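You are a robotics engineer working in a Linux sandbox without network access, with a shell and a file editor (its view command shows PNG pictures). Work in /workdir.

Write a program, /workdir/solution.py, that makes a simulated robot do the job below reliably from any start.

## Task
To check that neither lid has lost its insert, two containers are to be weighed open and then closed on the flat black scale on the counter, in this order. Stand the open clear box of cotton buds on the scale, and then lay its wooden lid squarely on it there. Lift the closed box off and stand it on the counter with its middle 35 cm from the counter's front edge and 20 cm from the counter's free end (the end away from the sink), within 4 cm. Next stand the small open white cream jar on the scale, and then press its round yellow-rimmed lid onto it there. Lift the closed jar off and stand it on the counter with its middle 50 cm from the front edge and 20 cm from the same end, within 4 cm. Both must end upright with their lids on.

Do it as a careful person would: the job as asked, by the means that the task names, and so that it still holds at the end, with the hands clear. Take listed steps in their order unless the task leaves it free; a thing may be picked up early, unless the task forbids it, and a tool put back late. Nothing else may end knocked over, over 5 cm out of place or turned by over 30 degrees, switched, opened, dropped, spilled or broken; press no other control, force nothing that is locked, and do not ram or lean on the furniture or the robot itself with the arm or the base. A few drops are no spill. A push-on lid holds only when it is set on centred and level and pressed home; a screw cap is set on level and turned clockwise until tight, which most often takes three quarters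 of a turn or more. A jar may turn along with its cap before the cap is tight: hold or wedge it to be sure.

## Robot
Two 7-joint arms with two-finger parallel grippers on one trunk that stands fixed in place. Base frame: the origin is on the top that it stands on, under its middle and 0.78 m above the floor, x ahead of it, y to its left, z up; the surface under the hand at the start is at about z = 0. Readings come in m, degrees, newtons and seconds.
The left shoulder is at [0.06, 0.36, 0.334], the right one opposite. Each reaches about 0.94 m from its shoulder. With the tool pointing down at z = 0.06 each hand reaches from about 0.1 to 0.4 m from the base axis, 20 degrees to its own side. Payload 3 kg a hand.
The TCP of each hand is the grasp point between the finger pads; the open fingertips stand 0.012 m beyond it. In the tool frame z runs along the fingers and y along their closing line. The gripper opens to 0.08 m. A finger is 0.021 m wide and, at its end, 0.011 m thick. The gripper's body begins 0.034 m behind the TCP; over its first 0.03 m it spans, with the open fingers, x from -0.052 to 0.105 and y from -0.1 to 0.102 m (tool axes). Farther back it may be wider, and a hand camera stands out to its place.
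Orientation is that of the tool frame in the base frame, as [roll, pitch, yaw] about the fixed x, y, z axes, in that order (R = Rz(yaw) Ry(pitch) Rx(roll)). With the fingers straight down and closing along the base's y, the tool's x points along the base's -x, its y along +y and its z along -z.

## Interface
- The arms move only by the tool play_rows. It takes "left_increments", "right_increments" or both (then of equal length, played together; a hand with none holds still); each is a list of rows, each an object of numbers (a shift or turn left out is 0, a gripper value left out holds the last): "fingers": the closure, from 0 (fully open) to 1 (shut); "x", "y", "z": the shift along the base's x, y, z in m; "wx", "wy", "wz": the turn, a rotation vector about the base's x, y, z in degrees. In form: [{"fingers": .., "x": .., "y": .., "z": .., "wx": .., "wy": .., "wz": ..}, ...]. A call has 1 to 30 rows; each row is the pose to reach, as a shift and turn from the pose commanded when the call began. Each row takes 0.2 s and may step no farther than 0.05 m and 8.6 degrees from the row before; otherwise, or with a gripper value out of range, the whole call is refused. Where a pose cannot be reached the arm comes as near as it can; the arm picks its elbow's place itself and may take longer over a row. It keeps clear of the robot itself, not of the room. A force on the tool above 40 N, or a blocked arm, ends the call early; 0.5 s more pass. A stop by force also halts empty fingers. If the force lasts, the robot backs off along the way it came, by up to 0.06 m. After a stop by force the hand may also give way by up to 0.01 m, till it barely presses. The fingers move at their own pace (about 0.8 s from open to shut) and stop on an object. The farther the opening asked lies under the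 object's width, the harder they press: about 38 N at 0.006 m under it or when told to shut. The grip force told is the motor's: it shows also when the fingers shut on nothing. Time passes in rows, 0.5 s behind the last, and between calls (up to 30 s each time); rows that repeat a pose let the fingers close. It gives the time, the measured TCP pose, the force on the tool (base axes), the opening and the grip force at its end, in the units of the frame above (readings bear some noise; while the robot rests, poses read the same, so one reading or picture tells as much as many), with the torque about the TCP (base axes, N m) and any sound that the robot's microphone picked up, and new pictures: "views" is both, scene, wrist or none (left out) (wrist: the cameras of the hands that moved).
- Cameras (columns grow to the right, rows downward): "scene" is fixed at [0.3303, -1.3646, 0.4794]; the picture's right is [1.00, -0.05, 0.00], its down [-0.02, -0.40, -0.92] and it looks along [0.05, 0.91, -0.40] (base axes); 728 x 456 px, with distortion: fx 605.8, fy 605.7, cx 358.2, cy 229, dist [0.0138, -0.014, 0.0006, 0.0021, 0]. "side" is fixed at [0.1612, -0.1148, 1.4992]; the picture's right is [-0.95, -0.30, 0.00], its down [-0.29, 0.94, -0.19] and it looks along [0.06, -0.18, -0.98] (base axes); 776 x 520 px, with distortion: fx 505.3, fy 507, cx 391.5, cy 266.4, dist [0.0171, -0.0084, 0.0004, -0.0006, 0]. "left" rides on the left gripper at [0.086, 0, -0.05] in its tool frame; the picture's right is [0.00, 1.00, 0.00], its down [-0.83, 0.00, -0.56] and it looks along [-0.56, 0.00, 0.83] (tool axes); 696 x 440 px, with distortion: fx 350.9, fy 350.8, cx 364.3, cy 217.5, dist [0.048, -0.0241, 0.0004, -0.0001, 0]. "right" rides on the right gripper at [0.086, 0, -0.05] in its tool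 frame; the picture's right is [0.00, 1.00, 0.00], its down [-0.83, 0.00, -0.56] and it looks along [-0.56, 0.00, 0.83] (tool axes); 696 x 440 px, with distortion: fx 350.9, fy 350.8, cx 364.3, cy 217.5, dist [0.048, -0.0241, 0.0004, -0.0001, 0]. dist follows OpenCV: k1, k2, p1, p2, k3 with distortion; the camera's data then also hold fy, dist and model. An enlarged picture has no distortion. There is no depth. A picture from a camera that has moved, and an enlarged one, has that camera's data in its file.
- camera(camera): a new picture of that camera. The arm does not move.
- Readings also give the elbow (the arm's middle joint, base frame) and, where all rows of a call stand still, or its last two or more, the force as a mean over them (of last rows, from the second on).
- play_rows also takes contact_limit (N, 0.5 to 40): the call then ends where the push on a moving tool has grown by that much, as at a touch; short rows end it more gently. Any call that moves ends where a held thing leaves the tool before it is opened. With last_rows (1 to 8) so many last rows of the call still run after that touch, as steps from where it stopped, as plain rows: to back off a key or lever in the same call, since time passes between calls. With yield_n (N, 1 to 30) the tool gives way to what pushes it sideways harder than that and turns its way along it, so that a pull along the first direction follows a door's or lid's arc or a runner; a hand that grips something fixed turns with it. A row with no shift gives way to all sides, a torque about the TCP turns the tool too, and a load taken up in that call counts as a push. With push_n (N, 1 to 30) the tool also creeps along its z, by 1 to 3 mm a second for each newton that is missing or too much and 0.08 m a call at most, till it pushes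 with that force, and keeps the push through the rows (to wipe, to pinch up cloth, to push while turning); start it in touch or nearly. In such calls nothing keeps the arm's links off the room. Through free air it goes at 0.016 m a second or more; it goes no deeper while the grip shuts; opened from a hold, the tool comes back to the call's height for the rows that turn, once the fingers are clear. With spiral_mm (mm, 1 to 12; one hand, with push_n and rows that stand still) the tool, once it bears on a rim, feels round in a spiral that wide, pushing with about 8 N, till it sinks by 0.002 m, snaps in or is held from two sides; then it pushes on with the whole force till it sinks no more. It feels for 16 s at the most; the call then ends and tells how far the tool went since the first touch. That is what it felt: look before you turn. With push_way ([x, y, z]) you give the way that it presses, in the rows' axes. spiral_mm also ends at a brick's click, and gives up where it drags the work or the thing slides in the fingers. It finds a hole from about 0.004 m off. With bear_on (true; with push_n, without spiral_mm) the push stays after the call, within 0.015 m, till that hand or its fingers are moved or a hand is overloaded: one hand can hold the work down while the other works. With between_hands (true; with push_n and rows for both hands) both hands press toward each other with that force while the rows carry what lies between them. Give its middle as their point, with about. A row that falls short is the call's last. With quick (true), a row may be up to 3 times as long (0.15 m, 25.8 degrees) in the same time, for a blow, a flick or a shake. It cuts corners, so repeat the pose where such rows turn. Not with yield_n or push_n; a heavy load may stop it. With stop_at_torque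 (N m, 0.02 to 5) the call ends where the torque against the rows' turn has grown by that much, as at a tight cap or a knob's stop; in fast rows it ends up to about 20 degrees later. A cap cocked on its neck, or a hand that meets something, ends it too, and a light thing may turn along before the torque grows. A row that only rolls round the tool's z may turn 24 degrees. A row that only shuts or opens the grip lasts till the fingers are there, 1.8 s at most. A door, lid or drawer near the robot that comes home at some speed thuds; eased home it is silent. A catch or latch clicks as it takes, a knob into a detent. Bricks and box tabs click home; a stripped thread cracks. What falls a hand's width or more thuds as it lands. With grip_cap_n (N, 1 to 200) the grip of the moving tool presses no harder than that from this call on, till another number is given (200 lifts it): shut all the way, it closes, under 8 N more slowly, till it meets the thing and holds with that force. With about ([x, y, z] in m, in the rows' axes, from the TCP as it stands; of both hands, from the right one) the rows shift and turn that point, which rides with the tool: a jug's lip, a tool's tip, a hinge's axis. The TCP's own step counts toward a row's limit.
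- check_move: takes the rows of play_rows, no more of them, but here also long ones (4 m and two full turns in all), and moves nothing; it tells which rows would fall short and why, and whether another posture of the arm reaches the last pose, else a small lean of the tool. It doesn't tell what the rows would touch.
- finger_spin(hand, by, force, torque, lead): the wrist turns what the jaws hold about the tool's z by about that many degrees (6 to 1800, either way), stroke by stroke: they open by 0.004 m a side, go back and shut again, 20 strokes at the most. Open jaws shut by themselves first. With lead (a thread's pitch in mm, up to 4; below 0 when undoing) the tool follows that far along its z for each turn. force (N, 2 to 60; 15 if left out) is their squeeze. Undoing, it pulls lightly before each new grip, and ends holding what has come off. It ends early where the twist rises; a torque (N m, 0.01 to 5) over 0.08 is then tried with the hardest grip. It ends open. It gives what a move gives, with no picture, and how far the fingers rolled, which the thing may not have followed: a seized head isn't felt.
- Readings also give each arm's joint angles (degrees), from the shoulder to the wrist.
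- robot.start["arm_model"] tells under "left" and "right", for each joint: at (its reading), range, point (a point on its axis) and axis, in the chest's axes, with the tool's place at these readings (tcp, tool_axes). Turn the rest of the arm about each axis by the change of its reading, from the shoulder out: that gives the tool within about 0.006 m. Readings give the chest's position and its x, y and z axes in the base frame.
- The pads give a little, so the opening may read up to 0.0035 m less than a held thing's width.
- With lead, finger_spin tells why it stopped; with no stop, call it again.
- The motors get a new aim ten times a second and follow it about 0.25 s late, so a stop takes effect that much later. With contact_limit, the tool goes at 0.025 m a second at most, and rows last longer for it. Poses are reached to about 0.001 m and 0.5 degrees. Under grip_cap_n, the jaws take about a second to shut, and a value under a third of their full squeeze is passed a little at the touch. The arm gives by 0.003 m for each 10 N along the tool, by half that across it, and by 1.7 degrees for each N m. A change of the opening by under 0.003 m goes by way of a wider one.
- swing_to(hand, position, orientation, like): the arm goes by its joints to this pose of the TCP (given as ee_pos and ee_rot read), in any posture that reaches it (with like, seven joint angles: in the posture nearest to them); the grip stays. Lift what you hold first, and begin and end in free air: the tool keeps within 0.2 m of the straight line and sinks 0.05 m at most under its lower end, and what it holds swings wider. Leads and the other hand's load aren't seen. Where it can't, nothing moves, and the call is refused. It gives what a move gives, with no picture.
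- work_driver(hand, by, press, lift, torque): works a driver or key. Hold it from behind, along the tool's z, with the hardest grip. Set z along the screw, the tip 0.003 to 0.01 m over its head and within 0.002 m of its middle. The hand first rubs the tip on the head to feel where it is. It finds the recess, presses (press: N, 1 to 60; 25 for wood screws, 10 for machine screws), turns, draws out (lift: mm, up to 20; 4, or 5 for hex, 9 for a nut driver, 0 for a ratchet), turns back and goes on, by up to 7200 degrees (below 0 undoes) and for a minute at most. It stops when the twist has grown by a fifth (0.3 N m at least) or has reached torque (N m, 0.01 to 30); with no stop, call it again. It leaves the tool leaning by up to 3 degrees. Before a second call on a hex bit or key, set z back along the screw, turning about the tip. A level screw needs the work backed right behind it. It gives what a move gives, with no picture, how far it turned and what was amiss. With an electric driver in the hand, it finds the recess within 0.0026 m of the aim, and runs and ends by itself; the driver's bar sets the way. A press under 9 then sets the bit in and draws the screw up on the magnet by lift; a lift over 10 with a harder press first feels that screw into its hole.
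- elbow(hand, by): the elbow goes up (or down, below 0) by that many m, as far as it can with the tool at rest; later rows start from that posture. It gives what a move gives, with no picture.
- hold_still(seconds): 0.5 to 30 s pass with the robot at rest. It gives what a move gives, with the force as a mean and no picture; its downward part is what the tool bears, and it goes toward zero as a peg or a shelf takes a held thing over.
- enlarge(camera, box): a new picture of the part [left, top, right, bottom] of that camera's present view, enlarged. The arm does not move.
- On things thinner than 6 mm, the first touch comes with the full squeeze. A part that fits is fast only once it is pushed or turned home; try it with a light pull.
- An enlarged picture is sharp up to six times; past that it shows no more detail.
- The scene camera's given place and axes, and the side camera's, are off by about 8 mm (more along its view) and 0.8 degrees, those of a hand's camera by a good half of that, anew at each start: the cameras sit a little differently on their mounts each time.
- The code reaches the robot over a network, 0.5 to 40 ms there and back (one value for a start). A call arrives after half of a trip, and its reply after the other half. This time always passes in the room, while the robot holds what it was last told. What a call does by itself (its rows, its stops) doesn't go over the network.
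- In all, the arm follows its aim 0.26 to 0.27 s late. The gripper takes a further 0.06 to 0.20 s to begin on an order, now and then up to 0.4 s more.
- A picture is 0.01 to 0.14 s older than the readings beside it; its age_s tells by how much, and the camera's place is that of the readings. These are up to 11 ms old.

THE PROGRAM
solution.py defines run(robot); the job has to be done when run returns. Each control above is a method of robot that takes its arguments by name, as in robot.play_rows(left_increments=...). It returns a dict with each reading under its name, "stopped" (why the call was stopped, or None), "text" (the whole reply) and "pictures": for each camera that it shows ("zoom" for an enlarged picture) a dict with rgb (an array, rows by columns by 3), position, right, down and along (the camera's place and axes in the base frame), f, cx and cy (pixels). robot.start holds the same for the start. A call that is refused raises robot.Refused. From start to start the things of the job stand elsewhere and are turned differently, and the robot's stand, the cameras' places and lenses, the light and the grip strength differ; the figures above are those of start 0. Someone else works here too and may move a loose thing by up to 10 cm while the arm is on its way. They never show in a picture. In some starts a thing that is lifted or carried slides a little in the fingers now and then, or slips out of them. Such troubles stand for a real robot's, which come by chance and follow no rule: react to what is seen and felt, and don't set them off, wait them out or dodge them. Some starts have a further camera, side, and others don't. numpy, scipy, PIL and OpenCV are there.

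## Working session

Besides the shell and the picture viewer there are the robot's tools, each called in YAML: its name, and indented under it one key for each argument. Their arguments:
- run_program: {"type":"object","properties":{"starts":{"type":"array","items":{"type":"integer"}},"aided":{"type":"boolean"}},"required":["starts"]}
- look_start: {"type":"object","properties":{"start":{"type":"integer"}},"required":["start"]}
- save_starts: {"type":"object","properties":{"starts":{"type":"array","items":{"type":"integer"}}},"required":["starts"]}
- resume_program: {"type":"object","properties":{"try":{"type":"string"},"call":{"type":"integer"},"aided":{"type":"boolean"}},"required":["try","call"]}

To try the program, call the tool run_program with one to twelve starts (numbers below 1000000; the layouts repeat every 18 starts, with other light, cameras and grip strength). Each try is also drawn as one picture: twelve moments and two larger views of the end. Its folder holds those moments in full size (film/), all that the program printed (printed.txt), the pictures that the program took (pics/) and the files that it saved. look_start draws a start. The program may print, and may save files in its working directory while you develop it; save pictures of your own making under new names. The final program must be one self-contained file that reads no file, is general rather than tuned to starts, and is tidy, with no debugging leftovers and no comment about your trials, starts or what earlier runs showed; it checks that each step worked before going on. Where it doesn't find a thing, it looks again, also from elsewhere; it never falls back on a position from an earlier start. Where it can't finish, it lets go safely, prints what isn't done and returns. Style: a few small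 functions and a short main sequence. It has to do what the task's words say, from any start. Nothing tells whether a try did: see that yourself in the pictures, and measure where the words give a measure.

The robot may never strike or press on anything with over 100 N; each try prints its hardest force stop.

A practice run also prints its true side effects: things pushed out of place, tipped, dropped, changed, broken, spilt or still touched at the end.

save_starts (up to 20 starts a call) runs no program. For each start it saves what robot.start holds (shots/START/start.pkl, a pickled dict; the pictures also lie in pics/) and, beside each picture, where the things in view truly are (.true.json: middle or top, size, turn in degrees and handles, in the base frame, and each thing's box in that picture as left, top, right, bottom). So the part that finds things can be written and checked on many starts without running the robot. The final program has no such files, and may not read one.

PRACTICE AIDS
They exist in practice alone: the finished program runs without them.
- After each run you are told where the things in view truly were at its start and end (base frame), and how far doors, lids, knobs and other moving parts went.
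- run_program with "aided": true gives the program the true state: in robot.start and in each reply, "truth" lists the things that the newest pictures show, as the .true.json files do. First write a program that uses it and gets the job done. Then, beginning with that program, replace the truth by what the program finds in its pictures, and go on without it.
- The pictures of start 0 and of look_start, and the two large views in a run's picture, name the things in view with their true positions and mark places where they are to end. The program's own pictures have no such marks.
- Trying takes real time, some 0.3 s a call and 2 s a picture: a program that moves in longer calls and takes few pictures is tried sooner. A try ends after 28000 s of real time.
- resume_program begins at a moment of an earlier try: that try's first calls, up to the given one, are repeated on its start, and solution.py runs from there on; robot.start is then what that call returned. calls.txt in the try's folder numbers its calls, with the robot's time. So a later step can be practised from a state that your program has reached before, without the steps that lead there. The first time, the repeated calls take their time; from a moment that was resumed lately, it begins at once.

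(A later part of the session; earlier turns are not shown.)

View /workdir/runs/053_start312/film.png

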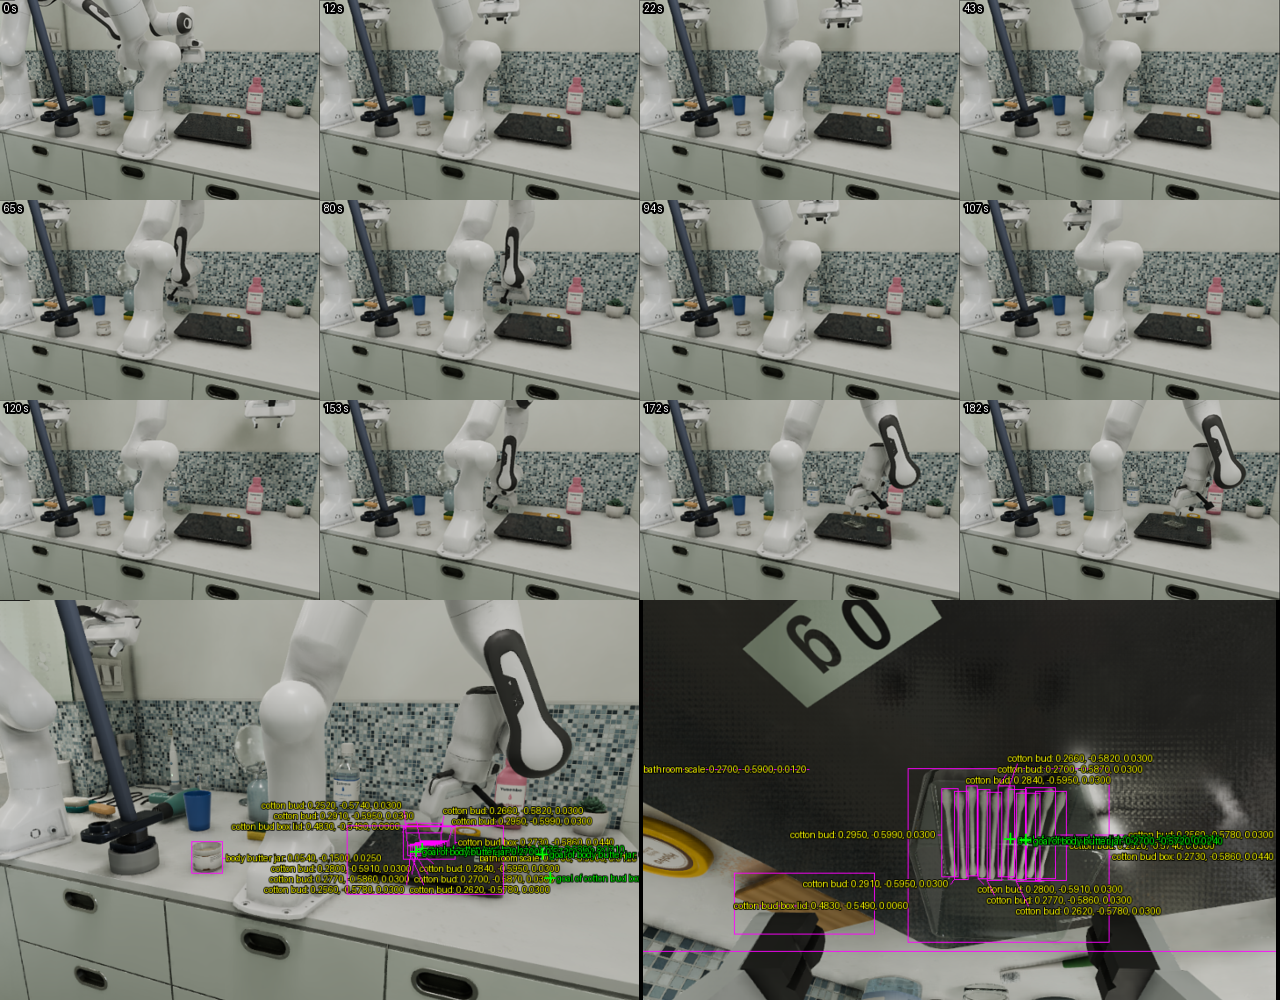

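```bash
cd /workdir; cut -c1-220 runs/053_start312/calls.txt | sed -n 1,140p; ls runs/053_start312 runs/053_start312/film
```

```text
1 2.0 s play_rows
2 4.0 s play_rows
3 5.9 s play_rows
4 9.3 s play_rows
5 10.4 s play_rows
6 11.6 s play_rows
7 12.8 s play_rows
8 13.9 s play_rows
9 17.4 s play_rows
10 19.1 s play_rows
11 20.9 s play_rows
12 22.4 s play_rows
13 24.2 s play_rows
14 25.8 s play_rows
15 27.4 s play_rows
16 29.3 s play_rows
17 30.9 s play_rows
18 32.7 s play_rows
19 34.3 s play_rows
20 35.8 s play_rows
21 37.6 s play_rows
22 39.2 s play_rows
23 42.6 s play_rows
24 59.1 s check_move
25 59.2 s check_move
26 63.4 s play_rows
27 63.9 s check_move
28 65.3 s play_rows
29 66.0 s play_rows
30 66.8 s play_rows
31 67.5 s play_rows
32 68.3 s play_rows
33 73.2 s play_rows
34 73.9 s play_rows
35 74.7 s play_rows
36 75.4 s play_rows
37 76.2 s play_rows
38 78.0 s play_rows
39 79.9 s play_rows
40 82.6 s play_rows
41 84.4 s play_rows
42 84.5 s check_move
43 88.4 s play_rows
44 94.0 s swing_to
45 96.9 s play_rows
46 98.5 s play_rows
47 100.3 s play_rows
48 101.8 s play_rows
49 103.4 s play_rows
50 105.2 s play_rows
51 107.0 s play_rows
52 109.1 s play_rows
53 110.9 s play_rows
54 112.7 s play_rows
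55 114.5 s play_rows
56 116.2 s play_rows
57 117.8 s play_rows
58 119.6 s play_rows
59 122.7 s play_rows
60 137.6 s check_move
61 137.6 s check_move
62 141.8 s play_rows
63 142.2 s check_move
64 143.5 s play_rows
65 144.3 s play_rows
66 145.0 s play_rows
67 145.8 s play_rows
68 146.5 s play_rows
69 151.4 s play_rows
70 152.2 s play_rows
71 152.9 s play_rows
72 153.7 s play_rows
73 154.4 s play_rows
74 156.1 s play_rows
75 160.1 s play_rows
76 162.8 s play_rows
77 163.9 s play_rows
78 165.1 s play_rows
79 166.3 s play_rows
80 166.8 s check_move
81 166.8 s check_move
82 166.9 s check_move
83 167.1 s check_move
84 167.9 s play_rows
85 168.1 s check_move
86 168.1 s check_move
87 168.1 s check_move
88 168.3 s check_move
89 169.2 s play_rows
90 169.4 s check_move
91 169.4 s check_move
92 169.4 s check_move
93 169.6 s check_move
94 170.5 s play_rows
95 170.6 s check_move
96 170.7 s check_move
97 170.7 s check_move
98 170.9 s check_move
99 171.7 s play_rows
100 171.9 s check_move
101 171.9 s check_move
102 172.0 s check_move
103 172.2 s check_move
104 173.0 s play_rows
105 173.2 s check_move
106 173.2 s check_move
107 173.3 s check_move
108 173.5 s check_move
109 174.3 s play_rows
110 174.4 s check_move
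111 174.5 s check_move
112 174.5 s check_move
113 174.7 s check_move
114 175.5 s play_rows
115 175.7 s check_move
116 175.7 s check_move
117 175.8 s check_move
118 175.9 s check_move
119 176.8 s play_rows
120 176.9 s check_move
121 177.0 s check_move
122 177.0 s check_move
123 177.2 s check_move
124 178.1 s play_rows
125 178.2 s check_move
126 178.3 s check_move
127 178.3 s check_move
128 178.5 s check_move
129 179.4 s play_rows
130 179.6 s check_move
131 179.6 s check_move
132 179.6 s check_move
133 179.9 s check_move
134 180.7 s play_rows
135 180.9 s check_move
136 180.9 s check_move
137 180.9 s check_move
138 181.2 s check_move
139 182.0 s play_rows
runs/053_start312:
calls.txt
film
film.png
pics
printed.txt
solution.py

runs/053_start312/film:
00_0s.png
01_12s.png
02_22s.png
03_43s.png
04_65s.png
05_80s.png
06_94s.png
07_107s.png
08_120s.png
09_153s.png
10_172s.png
11_182s.png
```

```bash
cd /workdir; sed -n 1,520p main.py
```

```text
"""Weigh a box of cotton buds and a cream jar, open and closed, and stand them at their places.

A hand's pose is [x, y, z, heading, lean]: its camera looks along the heading, and a positive lean
points the fingers that way. A thing's place is [x, y, height of its underside, yaw].
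Lengths are in m and angles in degrees.
"""
import warnings
from collections import namedtuple
from contextlib import suppress
from itertools import chain, product

import cv2
import numpy as np
from scipy import ndimage, spatial
from scipy.spatial.transform import Rotation

# A level outline: half length, half width (None for a circle) and height above the underside.
Ring = namedtuple("Ring", "a b z")
# body: the thing's size; mark: the patch that it is known by; least: the match that counts as found;
# share: how much of its outline has to lie on a picture's edges; verge: how far outside that outline
# the middle of something that lies on it may be seen.
Kind = namedtuple("Kind", "body mark least share verge", defaults=[0.55, 0])
KINDS = {
    "scale": Kind(Ring(0.15, 0.15, 0.024), Ring(0.15, 0.15, 0.024), 0.55),
    "box": Kind(Ring(0.045, 0.035, 0.04), Ring(0.036, 0.03, 0.006), 0.55, 0.4, 0.01),
    "wooden lid": Kind(Ring(0.046, 0.036, 0.011), Ring(0.046, 0.036, 0.011), 0.38),
    "jar": Kind(Ring(0.032, None, 0.049), Ring(0.031, None, 0.047), 0.3),
    "yellow lid": Kind(Ring(0.036, None, 0.01), Ring(0.036, None, 0.01), 0.24),
}
OUTLINES = {
    "box": [Ring(0.0443, 0.0344, 0.002), Ring(0.0443, 0.0344, 0.04)],
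    "wooden lid": [Ring(0.0453, 0.0353, 0.0043), Ring(0.0453, 0.0353, 0.011)],
    "cream": [Ring(0.031, None, 0.049)],
    "jar": [Ring(0.031, None, 0.008), Ring(0.032, None, 0.049)],
    "yellow lid": [Ring(0.0346, None, 0.001), Ring(0.0346, None, 0.0087), Ring(0.0331, None, 0.01)],
}
# The TCP lies z above the underside and off the middle by ahead (see ahead()); gap is the width that
# is held, turn the heading's angle to the thing's length, and tip how far the lean changes on the way.
# A thing's first grip is its best.
Grip = namedtuple("Grip", "z ahead leans gap turn tip", defaults=[0, 0])
GRIPS = {
    "box": [Grip(0.022, 0, (0, 15, -15), 0.0695),
            *(Grip(0.03, wall, (0, 15, -15), 0.001, turn)
              for wall, turn in ((0.044j, 90), (-0.044j, 90), (0.034j, 0), (-0.034j, 0)))],
    "wooden lid": [Grip(0.016, 0, (0,), 0.071)],
    "jar": [Grip(0.036, 0, (0, 15, -15, -25, -35, -45), 0.063),
            Grip(0.043, 0, (0, 10, -10, 20, -20, 30, -30, 40, -40, -50, -60), 0.063)],
    "yellow lid": [Grip(0.0145, 0, (0,), 0.071)],
}
PRESSES = [Grip(0.024, 0, (0, 15), 0), Grip(0.024, -0.022, (15, 30, 45), 0)]
# A lid goes on front edge first, tipped by lean and so far above its seat, and slides that edge against
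# the rim: a lid that plugs in slides forward, one that reaches round the rim slides back.
Hook = namedtuple("Hook", "edge lean above slide")
# seat: the shut lid's underside above the container's; snaps: the lid is pressed home and then holds;
# grip: on the closed container; goal: from the front edge and the free end.
Pair = namedtuple("Pair", "container lid seat hook snaps grip goal")
PAIRS = (
    # The loose wooden lid overhangs, so the closed box is taken by its end, from under the lid.
    Pair("box", "wooden lid", 0.0357, Hook(0.041, 4, 0.0013, 0.003), False,
         Grip(0.0185, 0.0405, (-50,), 0.0695), (0.35, 0.20)),
    Pair("jar", "yellow lid", 0.043, Hook(0.033, 7, 0.003, -0.003), True,
         Grip(0.046, 0, (0, 15, -15), 0.071), (0.50, 0.20)),
)
SEATS = {pair.lid: pair.seat for pair in PAIRS}
# What a thing may come to lean on when it slips from the fingers.
PROPS = [(name, "scale") for name in GRIPS] + [(pair.lid, pair.container) for pair in PAIRS]
NUDGE = Grip(0.016, 0, (0,), 0)
# An upturned lid is stood on its edge, past upright, so that it sinks onto its right side.
TURN_OVER = Grip(0.0175, 0, (25,), 0.071, tip=-105)
Plan = namedtuple("Plan", "arm grip way grasp carry")
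SCALE_TOP = KINDS["scale"].body.z
CRUISE = 0.30
# The berths to give tall things, and with them the heights to carry at, in the order of preference.
BERTHS = (0.06, 0.03, 0)
LOW, HIGH = (0.042, 0.06), (0.075, 0.1, 0.13)
LEEWAYS = ((0.06, LOW), (0.03, LOW), (0.06, HIGH), (0.03, HIGH), (0, LOW), (0, HIGH))
CELL = 0.005
UP = np.array([0, 0, 1.0, 0, 0])
COMPASS = [np.array([np.cos(angle), np.sin(angle), 0, 0]) for angle in np.radians(range(0, 360, 15))]
ROW, COLUMN = np.mgrid[:440, :696]
FINGERS = (ROW > 290) & (abs(COLUMN - 364) > 90) & (abs(COLUMN - 364) < 1.3 * ROW - 160)


class Trouble(Exception):
    """A step did not go as planned."""


# ---------------------------------------------------------------- seeing

def grid(x0, x1, y0, y1, step, z):
    return np.stack(np.meshgrid(np.arange(x0, x1, step), np.arange(y0, y1, step), [z],
                                indexing="ij"), -1)[:, :, 0]


def ramp(value, zero, one):
    return np.clip((value - zero) / (one - zero), 0, 1)


def blur(image, sigma):
    return cv2.GaussianBlur(np.ascontiguousarray(image), (0, 0), sigma)


def depth_in(ring, x, y, yaw):
    """How far points, given from the ring's middle, lie inside it."""
    if ring.b is None:
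        return ring.a - np.hypot(x, y)
    turned = (x + 1j * y) * np.exp(-1j * np.radians(yaw))
    return np.minimum(ring.a - abs(turned.real), ring.b - abs(turned.imag))


def around(place, reach):
    return place[0] - reach, place[0] + reach, place[1] - reach, place[1] + reach


class Picture:
    """A hand camera's picture, with the counter's colour scaled to 1."""

    def __init__(self, data, white, shift):
        self.rgb = data["rgb"].astype(np.float32) / white
        self.axes = np.array([data["right"], data["down"], data["along"]])
        self.place = data["position"] + shift @ self.axes
        self.f, self.centre, self.dist = data["f"], np.array([data["cx"], data["cy"]]), data["dist"]

    def project(self, points):
        seen = (points - self.place) @ self.axes.T
        xy = seen[..., :2] / np.maximum(seen[..., 2:], 1e-3)
        r2 = np.minimum((xy ** 2).sum(-1, keepdims=True), 2.5)
        return xy * (1 + self.dist[0] * r2 + self.dist[1] * r2 ** 2) * self.f + self.centre

    def sample(self, pixels, hide=FINGERS):
        rgb = np.where(hide[..., None], np.float32("nan"), self.rgb)
        return cv2.remap(rgb, pixels.astype(np.float32), None, cv2.INTER_LINEAR, borderValue=(np.nan,) * 3)

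    def plan_view(self, points):
        return self.sample(self.project(points))


def counter_colour(shots):
    pixels = np.concatenate([shot["rgb"][:280:4, ::4].reshape(-1, 3) for shot in shots])
    grey = pixels.mean(1)
    return np.median(pixels[grey >= np.median(grey)], 0).astype(np.float32)


def mount_shift(shots):
    """How far the camera sits from its given place, from where it sees the open, dark fingertips."""
    light = np.max([blur(shot["rgb"].max(2), 0.8) for shot in shots], 0)
    dark = FINGERS & (light < np.percentile(light[300:, 100:600], [4, 50]) @ [0.45, 0.55])
    labels, count = ndimage.label(ndimage.binary_opening(dark, iterations=2))
    if count < 2:
        raise Trouble("the fingertips are not seen")
    boxes = ndimage.find_objects(labels)
    left, right = sorted((boxes[i] for i in np.argsort(np.bincount(labels.ravel())[1:])[-2:]),
                         key=lambda box: box[1].start)
    corners = np.array([[left[1].stop, left[0].start], [right[1].start, right[0].start]]) - 0.5
    xy = (corners - [shots[0]["cx"], shots[0]["cy"]]) / shots[0]["f"]
    xy /= 1 + shots[0]["dist"][0] * (xy ** 2).sum(1, keepdims=True)
    return np.array([0, 0.034, 0.103]) - np.append(xy.mean(0), 1) * 0.08 / (xy[1, 0] - xy[0, 0])


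def likeness(name, view):
    """How much each pixel of a plan view looks like the named thing, from 0 to about 1.

    The box is known by the stripes of its buds; there the number is complex, at twice their yaw.
    """
    if name == "box":
        grey = view.mean(-1)
        slope = np.dot(np.stack(np.gradient(blur(grey, 0.5) - blur(grey, 1.3)), -1), [1, 1j])
        stripes = (slope / (abs(slope) + 0.006)) ** 2
        return -stripes / 0.6 * ramp(blur(grey, 1.5), 0.18, 0.33)
    r, g, b = np.moveaxis(blur(view, 0.6), -1, 0) + 0.02
    warm, red = (r - b) / r, (r - g) / r
    hue, cream = red / np.maximum(warm, 0.1), warm - 3 * abs(red - warm / 3)
    return {"scale": ramp(g, 0.55, 0.35),
            "wooden lid": ramp(warm, 0.2, 0.45) * ramp(hue, 0.24, 0.32),
            "yellow lid": ramp(warm, 0.25, 0.6) * ramp(hue, 0.4, 0.32),
            "jar": ramp(cream, 0.01, 0.08) * ramp(warm, 0.4, 0.3) * ramp(g, 0.2, 0.4)}[name]


def match(name, pictures, area, z):
    """Score and place of the best match for a thing whose underside is at z."""
    mark, step, band = KINDS[name].mark, {"scale": 0.004, "box": 0.0015}.get(name, 0.002), 0.012
    points = grid(*area, step, z + mark.z)
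    cue = np.nanmean([likeness(name, picture.plan_view(points)) for picture in pictures], 0)
    reach = int((np.hypot(mark.a, mark.b or 0) + 2 * band) / step)
    x, y = np.mgrid[-reach:reach + 1, -reach:reach + 1] * step
    found = []
    for yaw in range(-90, 90, 6) if mark.b and mark.b != mark.a else [0]:
        depth = depth_in(mark, x, y, yaw)
        inside = (depth > 0) & (depth < (0.011 if name == "yellow lid" else 1))
        border = (depth > -band) & ~inside
        turned = cue * np.exp(-2j * np.radians(yaw) * (name == "box"))
        kernel = inside / inside.sum() - border / border.sum()
        score = cv2.filter2D(np.nan_to_num(turned.real).astype(np.float32), -1, kernel)
        found.append((score.max(), np.array([*points.reshape(-1, 3)[score.argmax(), :2], z, yaw])))
    return max(found, key=lambda item: item[0])


def detect(name, pictures, area, heights, demand=1.0):
    score, place = max((match(name, pictures, area, z) for z in heights), key=lambda item: item[0])
    return place if score > demand * KINDS[name].least else None


def outline_points(rings, place=(0, 0, 0, 0)):
    """Points all round the rings of a thing at this place."""
    circle = np.exp(2j * np.pi * np.arange(48) / 48)
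    square = np.array([1, 1 + 1j, 1j, -1 + 1j, -1, -1 - 1j, -1j, 1 - 1j])
    points = [(p.real, p.imag, ring.z) for ring in rings
              for p in (ring.a * circle if ring.b is None else ring.a * square.real + 1j * ring.b * square.imag)]
    return Rotation.from_euler("z", place[3], True).apply(points) + place[:3]


def contrast(outline, rgb, on_scale):
    """A measure of colour that is higher inside the named outline than around it."""
    r, g, b = np.moveaxis(rgb, -1, 0)
    if outline == "box":
        return np.minimum(g, 0.4) if on_scale else 6 * (g - r) - g
    return g if outline == "jar" else r - b


def falls(profiles):
    return np.nan_to_num(-ndimage.gaussian_filter(profiles, (1, 5), order=(0, 1), mode="nearest"))


def fit(picture, outline, place, free_z=False):
    """Refine a place so that the thing's outline lies on the picture's edges; also the share that does."""
    rings = OUTLINES[outline]
    slack = np.array([0.001, 0.001, 0.001 * free_z, 1.0 * bool(rings[0].b)])
    offsets = np.arange(-30, 30.1, 0.25)

    def hull(change):
        return spatial.ConvexHull(picture.project(outline_points(rings, place + change * slack)))

    def outside(change, pixels):
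        sides = hull(change).equations
        return pixels @ sides[:, :2].T + sides[:, 2]

    for span in (7, 2, 1, 0.5):
        shape = hull(np.zeros(4))
        corners = shape.points[np.append(shape.vertices, shape.vertices[0])]
        along = np.append(0, np.cumsum(np.linalg.norm(np.diff(corners, axis=0), axis=1)))
        spots = np.stack([np.interp(np.linspace(0, along[-1], 160), along, c) for c in corners.T], -1)
        outward = shape.equations[outside(np.zeros(4), spots).argmax(1), :2]
        rgb = picture.sample(spots[:, None] + offsets[:, None] * outward[:, None], hide=ROW < 0)
        drop = falls(contrast(outline, rgb, place[2] > SCALE_TOP / 2))
        # The edge of one bright bud must not outweigh those of two clear walls.
        edge = np.sqrt(drop.clip(0, np.percentile(drop.max(1), 30) if outline == "box" and span > 2 else 1))
        motion = np.array([-outside(change, spots).max(1) for change in np.eye(4)])
        changes = np.array(list(product(*(np.linspace(-span, span, 11) if s else [0] for s in slack))))
        index = np.round((changes @ motion - offsets[0]) * 4).astype(int).clip(0, len(offsets) - 1)
        best = edge[np.arange(len(spots)), index].sum(1).argmax()
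        place = place + changes[best] * slack
    # A glint takes the colour out of the wood's edge, so there a step in brightness counts too.
    close = np.array([drop, abs(falls(rgb.mean(-1))) * (outline == "wooden lid")])[..., abs(offsets) < 5]
    on_edge = (abs(close.argmax(2) - close.shape[2] // 2) < 7) & (close.max(2) > 0)
    return place, on_edge.any(0).mean()


def lock_on(picture, outline, starts, free_z):
    """The best fit that can be had from several rough places, and its share."""
    fits = [fit(picture, outline, fit(picture, outline, start, free_z)[0], free_z) for start in starts]
    return max(fits, key=lambda item: item[1])


def held_place(picture, name, gripped):
    """The place of a lid in the fingers; its height is the one it was gripped at, unless it has slid down."""
    slid = fit(picture, name, gripped, free_z=True)[0]
    return slid if slid[2] < gripped[2] - 0.0012 else fit(picture, name, gripped)[0]


def unlabelled(picture, place):
    """Whether the yellow lid shows its plain inside rather than the white label on its top."""
    middle = picture.plan_view(grid(*around(place, 0.012), 0.002, place[2] + 0.005))
    return np.nanmean(likeness("yellow lid", middle)) > 0.6


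def counter_corner(pictures, scale):
    """x of the counter's front edge and y of its free end: the long lines that all views agree on."""
    points = grid(scale[0] - 0.6, scale[0] + 0.35, scale[1] - 0.8, scale[1] + 0.8, 0.003, 0)
    slopes = np.abs([np.gradient(blur(picture.plan_view(points).mean(-1), 1.5)) for picture in pictures])
    across, along = np.nan_to_num(np.nanmean(slopes, 0))
    x, y = points[:, 0, 0], points[0, :, 1]
    fronts = np.median(across[:, abs(y - scale[1]) < 0.45], 1) * (x < scale[0] - 0.17)
    front = x[fronts.argmax()]
    ends = np.percentile(along[x > front], 35, 0) * (abs(y - scale[1]) > 0.17)
    if min(fronts.max(), ends.max()) < 0.004:
        raise Trouble("the counter's edges are not seen")
    return front, y[ends.argmax()]


def stereo_points(one, other, points):
    """Points above the counter, from two pictures that were taken side by side."""
    one, other = sorted((one, other), key=lambda picture: picture.place[1])
    a, b = (picture.plan_view(points).mean(-1) * 160 for picture in (one, other))
    matcher = cv2.StereoSGBM_create(-4, 64, 5, 200, 1600, 1, 31, 12, 60, 2)
    shift = matcher.compute(*(np.nan_to_num(view).clip(0, 255).astype(np.uint8) for view in (a, b))) / 16
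    row, column = np.nonzero((shift > 3) & (abs(cv2.Sobel(blur(a, 1), -1, 1, 0)) > 16))
    shift = shift[row, column]
    alike = abs(a[row, column] - blur(b, 0.8)[row, np.round(column - shift).astype(int)]) < 25
    shift = shift * (points[0, 1, 1] - points[0, 0, 1])
    rise = shift / (shift + other.place[1] - one.place[1])
    return (points[row, column] + (one.place - points[row, column]) * rise[:, None])[alike]


def without_specks(mask, least):
    labels, count = ndimage.label(ndimage.binary_dilation(mask))
    return mask & (np.bincount(labels[mask], minlength=count + 1)[labels] >= least)


def height_map(strips, cells):
    """How high things stand on each cell, where two pairs of pictures agree; the back wall is filled in."""
    x, y = cells[:, 0, 0], cells[0, :, 1]
    points = grid(x[0], x[-1] + 0.3, y[0] - 0.3, y[-1] + 0.3, 0.0022, 0)
    clouds = [stereo_points(*pair, points) for strip in strips for pair in zip(strip, strip[1:])]
    # Close to the trunk, what stands high is the moving arm itself.
    clouds = [cloud[(cloud[:, 0] > 0.2) | (cloud[:, 2] < 0.12)] for cloud in clouds]
    bins = [np.append(x, x[-1] + CELL) - CELL / 2, np.append(y, y[-1] + CELL) - CELL / 2, np.arange(0, 0.25, 0.01)]
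    hits = [np.histogramdd(cloud, bins)[0] > 0 for cloud in clouds]
    solid = np.any(hits, 0) & (sum(ndimage.maximum_filter(hit, 3).astype(int) for hit in hits) >= 2)
    heights = (without_specks(solid, 12) * (bins[2][1:] * 1.1 + 0.005)).max(2)
    votes = sum(hit[:, :, 2:].sum((1, 2)) for hit in hits)
    farthest = np.nonzero(votes > 0.3 * votes.max())[0][-1]
    wall = x[np.argmax(votes * (x > x[farthest] - 0.03))]
    heights[x > wall - 0.012] = 1
    return heights


# ---------------------------------------------------------------- moving

def rotation(poses):
    poses = np.asarray(poses, float)
    return Rotation.from_euler("yz", np.stack([180 - poses[..., 4], poses[..., 3]], -1), True)


def dense(path, step=0.04):
    """The poses along a path after its first, in steps that one row may take."""
    legs = []
    for a, b in zip(path, path[1:]):
        count = max(np.linalg.norm((b - a)[:3]) / step, np.linalg.norm((b - a)[3:]) / 7, 1)
        legs.append(np.linspace(a, b, int(np.ceil(count)) + 1)[1:])
    return np.concatenate(legs)


def at_height(pose, z):
    return np.array([*pose[:2], z, *pose[3:]])


def ahead(pose, distance):
    """The pose shifted along its heading; the imaginary part of the distance goes to its left."""
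    shift = distance * np.exp(1j * np.radians(pose[3]))
    return pose + [shift.real, shift.imag, 0, 0, 0]


def tipped(pose, hook):
    """The pose leaned back about the front edge of the lid that hangs under it."""
    moved = complex(hook.edge, -0.015) * (1 - np.exp(-1j * np.radians(hook.lean)))
    return ahead(pose, moved.real) + [0, 0, moved.imag, 0, -hook.lean]


def seen_from(pose, place):
    """Where a place lies from a pose, as the distance that ahead() takes, and how far it is turned."""
    distance = complex(*(place[:2] - pose[:2])) / np.exp(1j * np.radians(pose[3]))
    return distance, (place[3] - pose[3] + 90) % 180 - 90


def squared(place, pose):
    """Fingers centre and square an oblong thing, so the pose that held it corrects a place near it."""
    distance, turn = seen_from(pose, place)
    if abs(distance.imag) > 0.003 or abs(turn) > 3:
        return place
    return np.array([*ahead(pose, distance.real)[:2], place[2], place[3] - turn])


def hover(pose):
    """The pose from which the hand looks at, enters and leaves a grasp."""
    return pose + 0.025 * UP - 0.05 * np.append(rotation(pose).apply([0, 0, 1]), [0, 0])


def block(*spans):
    return np.array(list(product(*(np.linspace(a, b, int((b - a) / 0.025) + 2) for a, b in spans))))


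HAND = np.concatenate([
    block((-0.011, 0.011), (0.04, 0.052), (-0.034, 0.012)),
    block((-0.011, 0.011), (-0.052, -0.04), (-0.034, 0.012)),
    block((-0.032, 0.032), (-0.102, 0.102), (-0.1, -0.034)),
    block((-0.052, 0.105), (-0.04, 0.04), (-0.09, -0.034)),
    block((-0.048, 0.048), (-0.048, 0.048), (-0.25, -0.11)),
])


class Arm:
    def __init__(self, robot, name):
        self.robot, self.name, self.side = robot, name, 1 if name == "left" else -1
        self.shoulder = np.add(robot.start["chest position"], robot.start["arm_model"][name]["point"][0])
        self.home = np.array([0.33, 0.38 * self.side, 0.48, 0, -34])
        self.white = self.shift = self.posture = self.trail = None
        self.snapped = False
        self.note(robot.start, 0)

    def note(self, reply, heading):
        """Take over the readings, with the heading counted in the turn nearest to the given one."""
        self.reply, self.gap = reply, reply[self.name + "_finger_gap"]
        self.snapped |= "heard: snap" in reply["text"]
        self.checked = {}
        self.turn = Rotation.from_euler("xyz", reply[self.name + "_ee_rot"], True)
        x, y, z = self.turn.as_matrix().T
        heading += (np.degrees(np.arctan2(-y[0], y[1])) - heading + 180) % 360 - 180
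        self.pose = np.array([*reply[self.name + "_ee_pos"], heading, np.degrees(np.arctan2(-x[2], -z[2]))])

    def rows(self, poses):
        rows, last = [], np.zeros(3)
        for pose in poses:
            turn = (rotation(pose) * self.turn.inv()).as_rotvec(degrees=True)
            other_way = turn * (1 - 360 / max(np.linalg.norm(turn), 1))
            last = min(turn, other_way, key=lambda option: np.linalg.norm(option - last))
            rows.append(dict(zip(("x", "y", "z", "wx", "wy", "wz"), map(float, (*(pose - self.pose)[:3], *last)))))
        return {self.name + "_increments": rows}

    def reaches(self, path):
        key = np.array(path).tobytes()
        if key not in self.checked:
            self.checked[key] = "short" not in self.robot.check_move(**self.rows(path))["text"]
        return self.checked[key]

    def play(self, poses, **options):
        self.note(self.robot.play_rows(**self.rows(poses), **options), self.pose[3] / 2 + poses[-1][3] / 2)
        if "left the tool" in (self.reply["stopped"] or ""):
            self.trail = None
            raise Trouble(f"the {self.name} hand lost what it held")
        return self.reply["stopped"]

    def go(self, *path, step=0.04, **options):
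        poses = dense([self.pose, *path, path[-1], path[-1]], step)
        parts = np.array_split(poses, -(-len(poses) // 30))
        for part in parts:
            stopped = self.play(part, **(options if part is parts[-1] else {}))
            if stopped or np.linalg.norm((self.pose - part[-1])[:3]) > 0.02:
                raise Trouble(f"the {self.name} hand did not arrive: {stopped or 'out of reach'}")

    def settle(self, pose):
        """Correct the small error that a longer move leaves."""
        for _ in range(4):
            if np.linalg.norm((self.pose - pose)[:3]) > 0.0005:
                self.play([pose])

    def touch(self, pose, force=4):
        """Go slowly toward a pose; tells whether something stopped the hand, twice at the same place."""
        for _ in range(4):
            start, poses = self.pose, dense([self.pose, pose], 0.002)
            if not self.play([*poses[:-20:10], *poses[-20:]], contact_limit=force):
                return False
            if np.linalg.norm((self.pose - start)[:3]) < 0.001:
                break
        return True

    def grip(self, closure):
        self.trail = None
        self.note(self.robot.play_rows(**{self.name + "_increments": [{"fingers": closure}] * 2}), self.pose[3])

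    def lower(self, pose):
        """Lower the held thing to about this pose, or farther if it has slid; tells whether it stands."""
        return any(self.touch(pose - depth * UP) for depth in (0.008, 0.05))

    def put_back(self):
        """Take the held thing back the way it came and set it down."""
        poses = dense(self.trail)
        self.go(*poses[np.linalg.norm((poses - self.pose)[:, :3], axis=1).argmin()::-1])
        self.lower(self.trail[0])
        self.grip(0)

    def hook_on(self, hook, seated):
        """Bring the held lid's front edge against the rim, level the lid and let it sink under a light push."""
        low = seated + hook.above * UP
        start, end = (tipped(ahead(low, way * hook.slide), hook) for way in (-1, 1))
        above = start + 0.008 * UP
        self.go(at_height(self.pose, max(above[2], self.pose[2] - 0.01)), above)
        self.settle(above)
        self.touch(start)
        self.play([*np.linspace(self.pose, end, 5)[1:], *np.linspace(end, ahead(low, 0.75 * hook.slide), 6)])
        self.play([self.pose] * 8, push_n=4)

    def seat(self, pair, seated):
        """Put the held lid on and press it home; where it stays up on the rim, try a little to the side."""
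        self.snapped, limit = False, seated[2] + 0.002
        for shift in (0, 0.002j, -0.002j, -pair.hook.slide, pair.hook.slide, 0):
            self.hook_on(pair.hook, ahead(seated, shift))
            # The lid may have slid in the fingers, so it also counts as sunk well under where it met the rim.
            limit = max(limit, self.pose[2] - 0.0035)
            met = self.touch(at_height(self.pose, seated[2] - 0.007), 12 if pair.snaps else 3)
            if self.snapped or (met and seated[2] - 0.004 < self.pose[2] < limit):
                return
        raise Trouble(f"the {pair.lid} does not go on")

    def shoot(self, *path, step=0.04):
        self.go(*path, step=step, views="wrist")
        return self.reply["pictures"][self.name]

    def picture(self, *path, step=0.04):
        return Picture(self.shoot(*path, step=step), self.white, self.shift)

    def azimuth(self, points):
        return np.degrees(np.arctan2(points[..., 1] - self.shoulder[1], points[..., 0] - self.shoulder[0]))

    def arc(self, a, b):
        """Poses after a, up to b, that keep their distance from the shoulder rather than cut past it."""
        poses = np.linspace(a, b, 5)
        radius = np.linspace(*(np.linalg.norm(p[:2] - self.shoulder[:2]) for p in (a, b)), 5)
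        angle = np.radians(np.linspace(self.azimuth(a), self.azimuth(b), 5))
        poses[:, :2] = self.shoulder[:2] + radius[:, None] * np.stack([np.cos(angle), np.sin(angle)], -1)
        return list(poses[1:])

    def over(self, pose):
        """The way from here to above a pose, at a height that clears everything on the counter."""
        start = at_height(self.pose, max(self.pose[2], CRUISE))
        return [start, *self.arc(start, at_height(pose, max(pose[2], CRUISE)))]

    def strain(self, room, path, load=None):
        """How near a path comes to things and to the arm's limits; infinite if it is not fit to try."""
        poses = dense([path[0], *path], 0.025)
        axes = rotation(poses).as_matrix()
```

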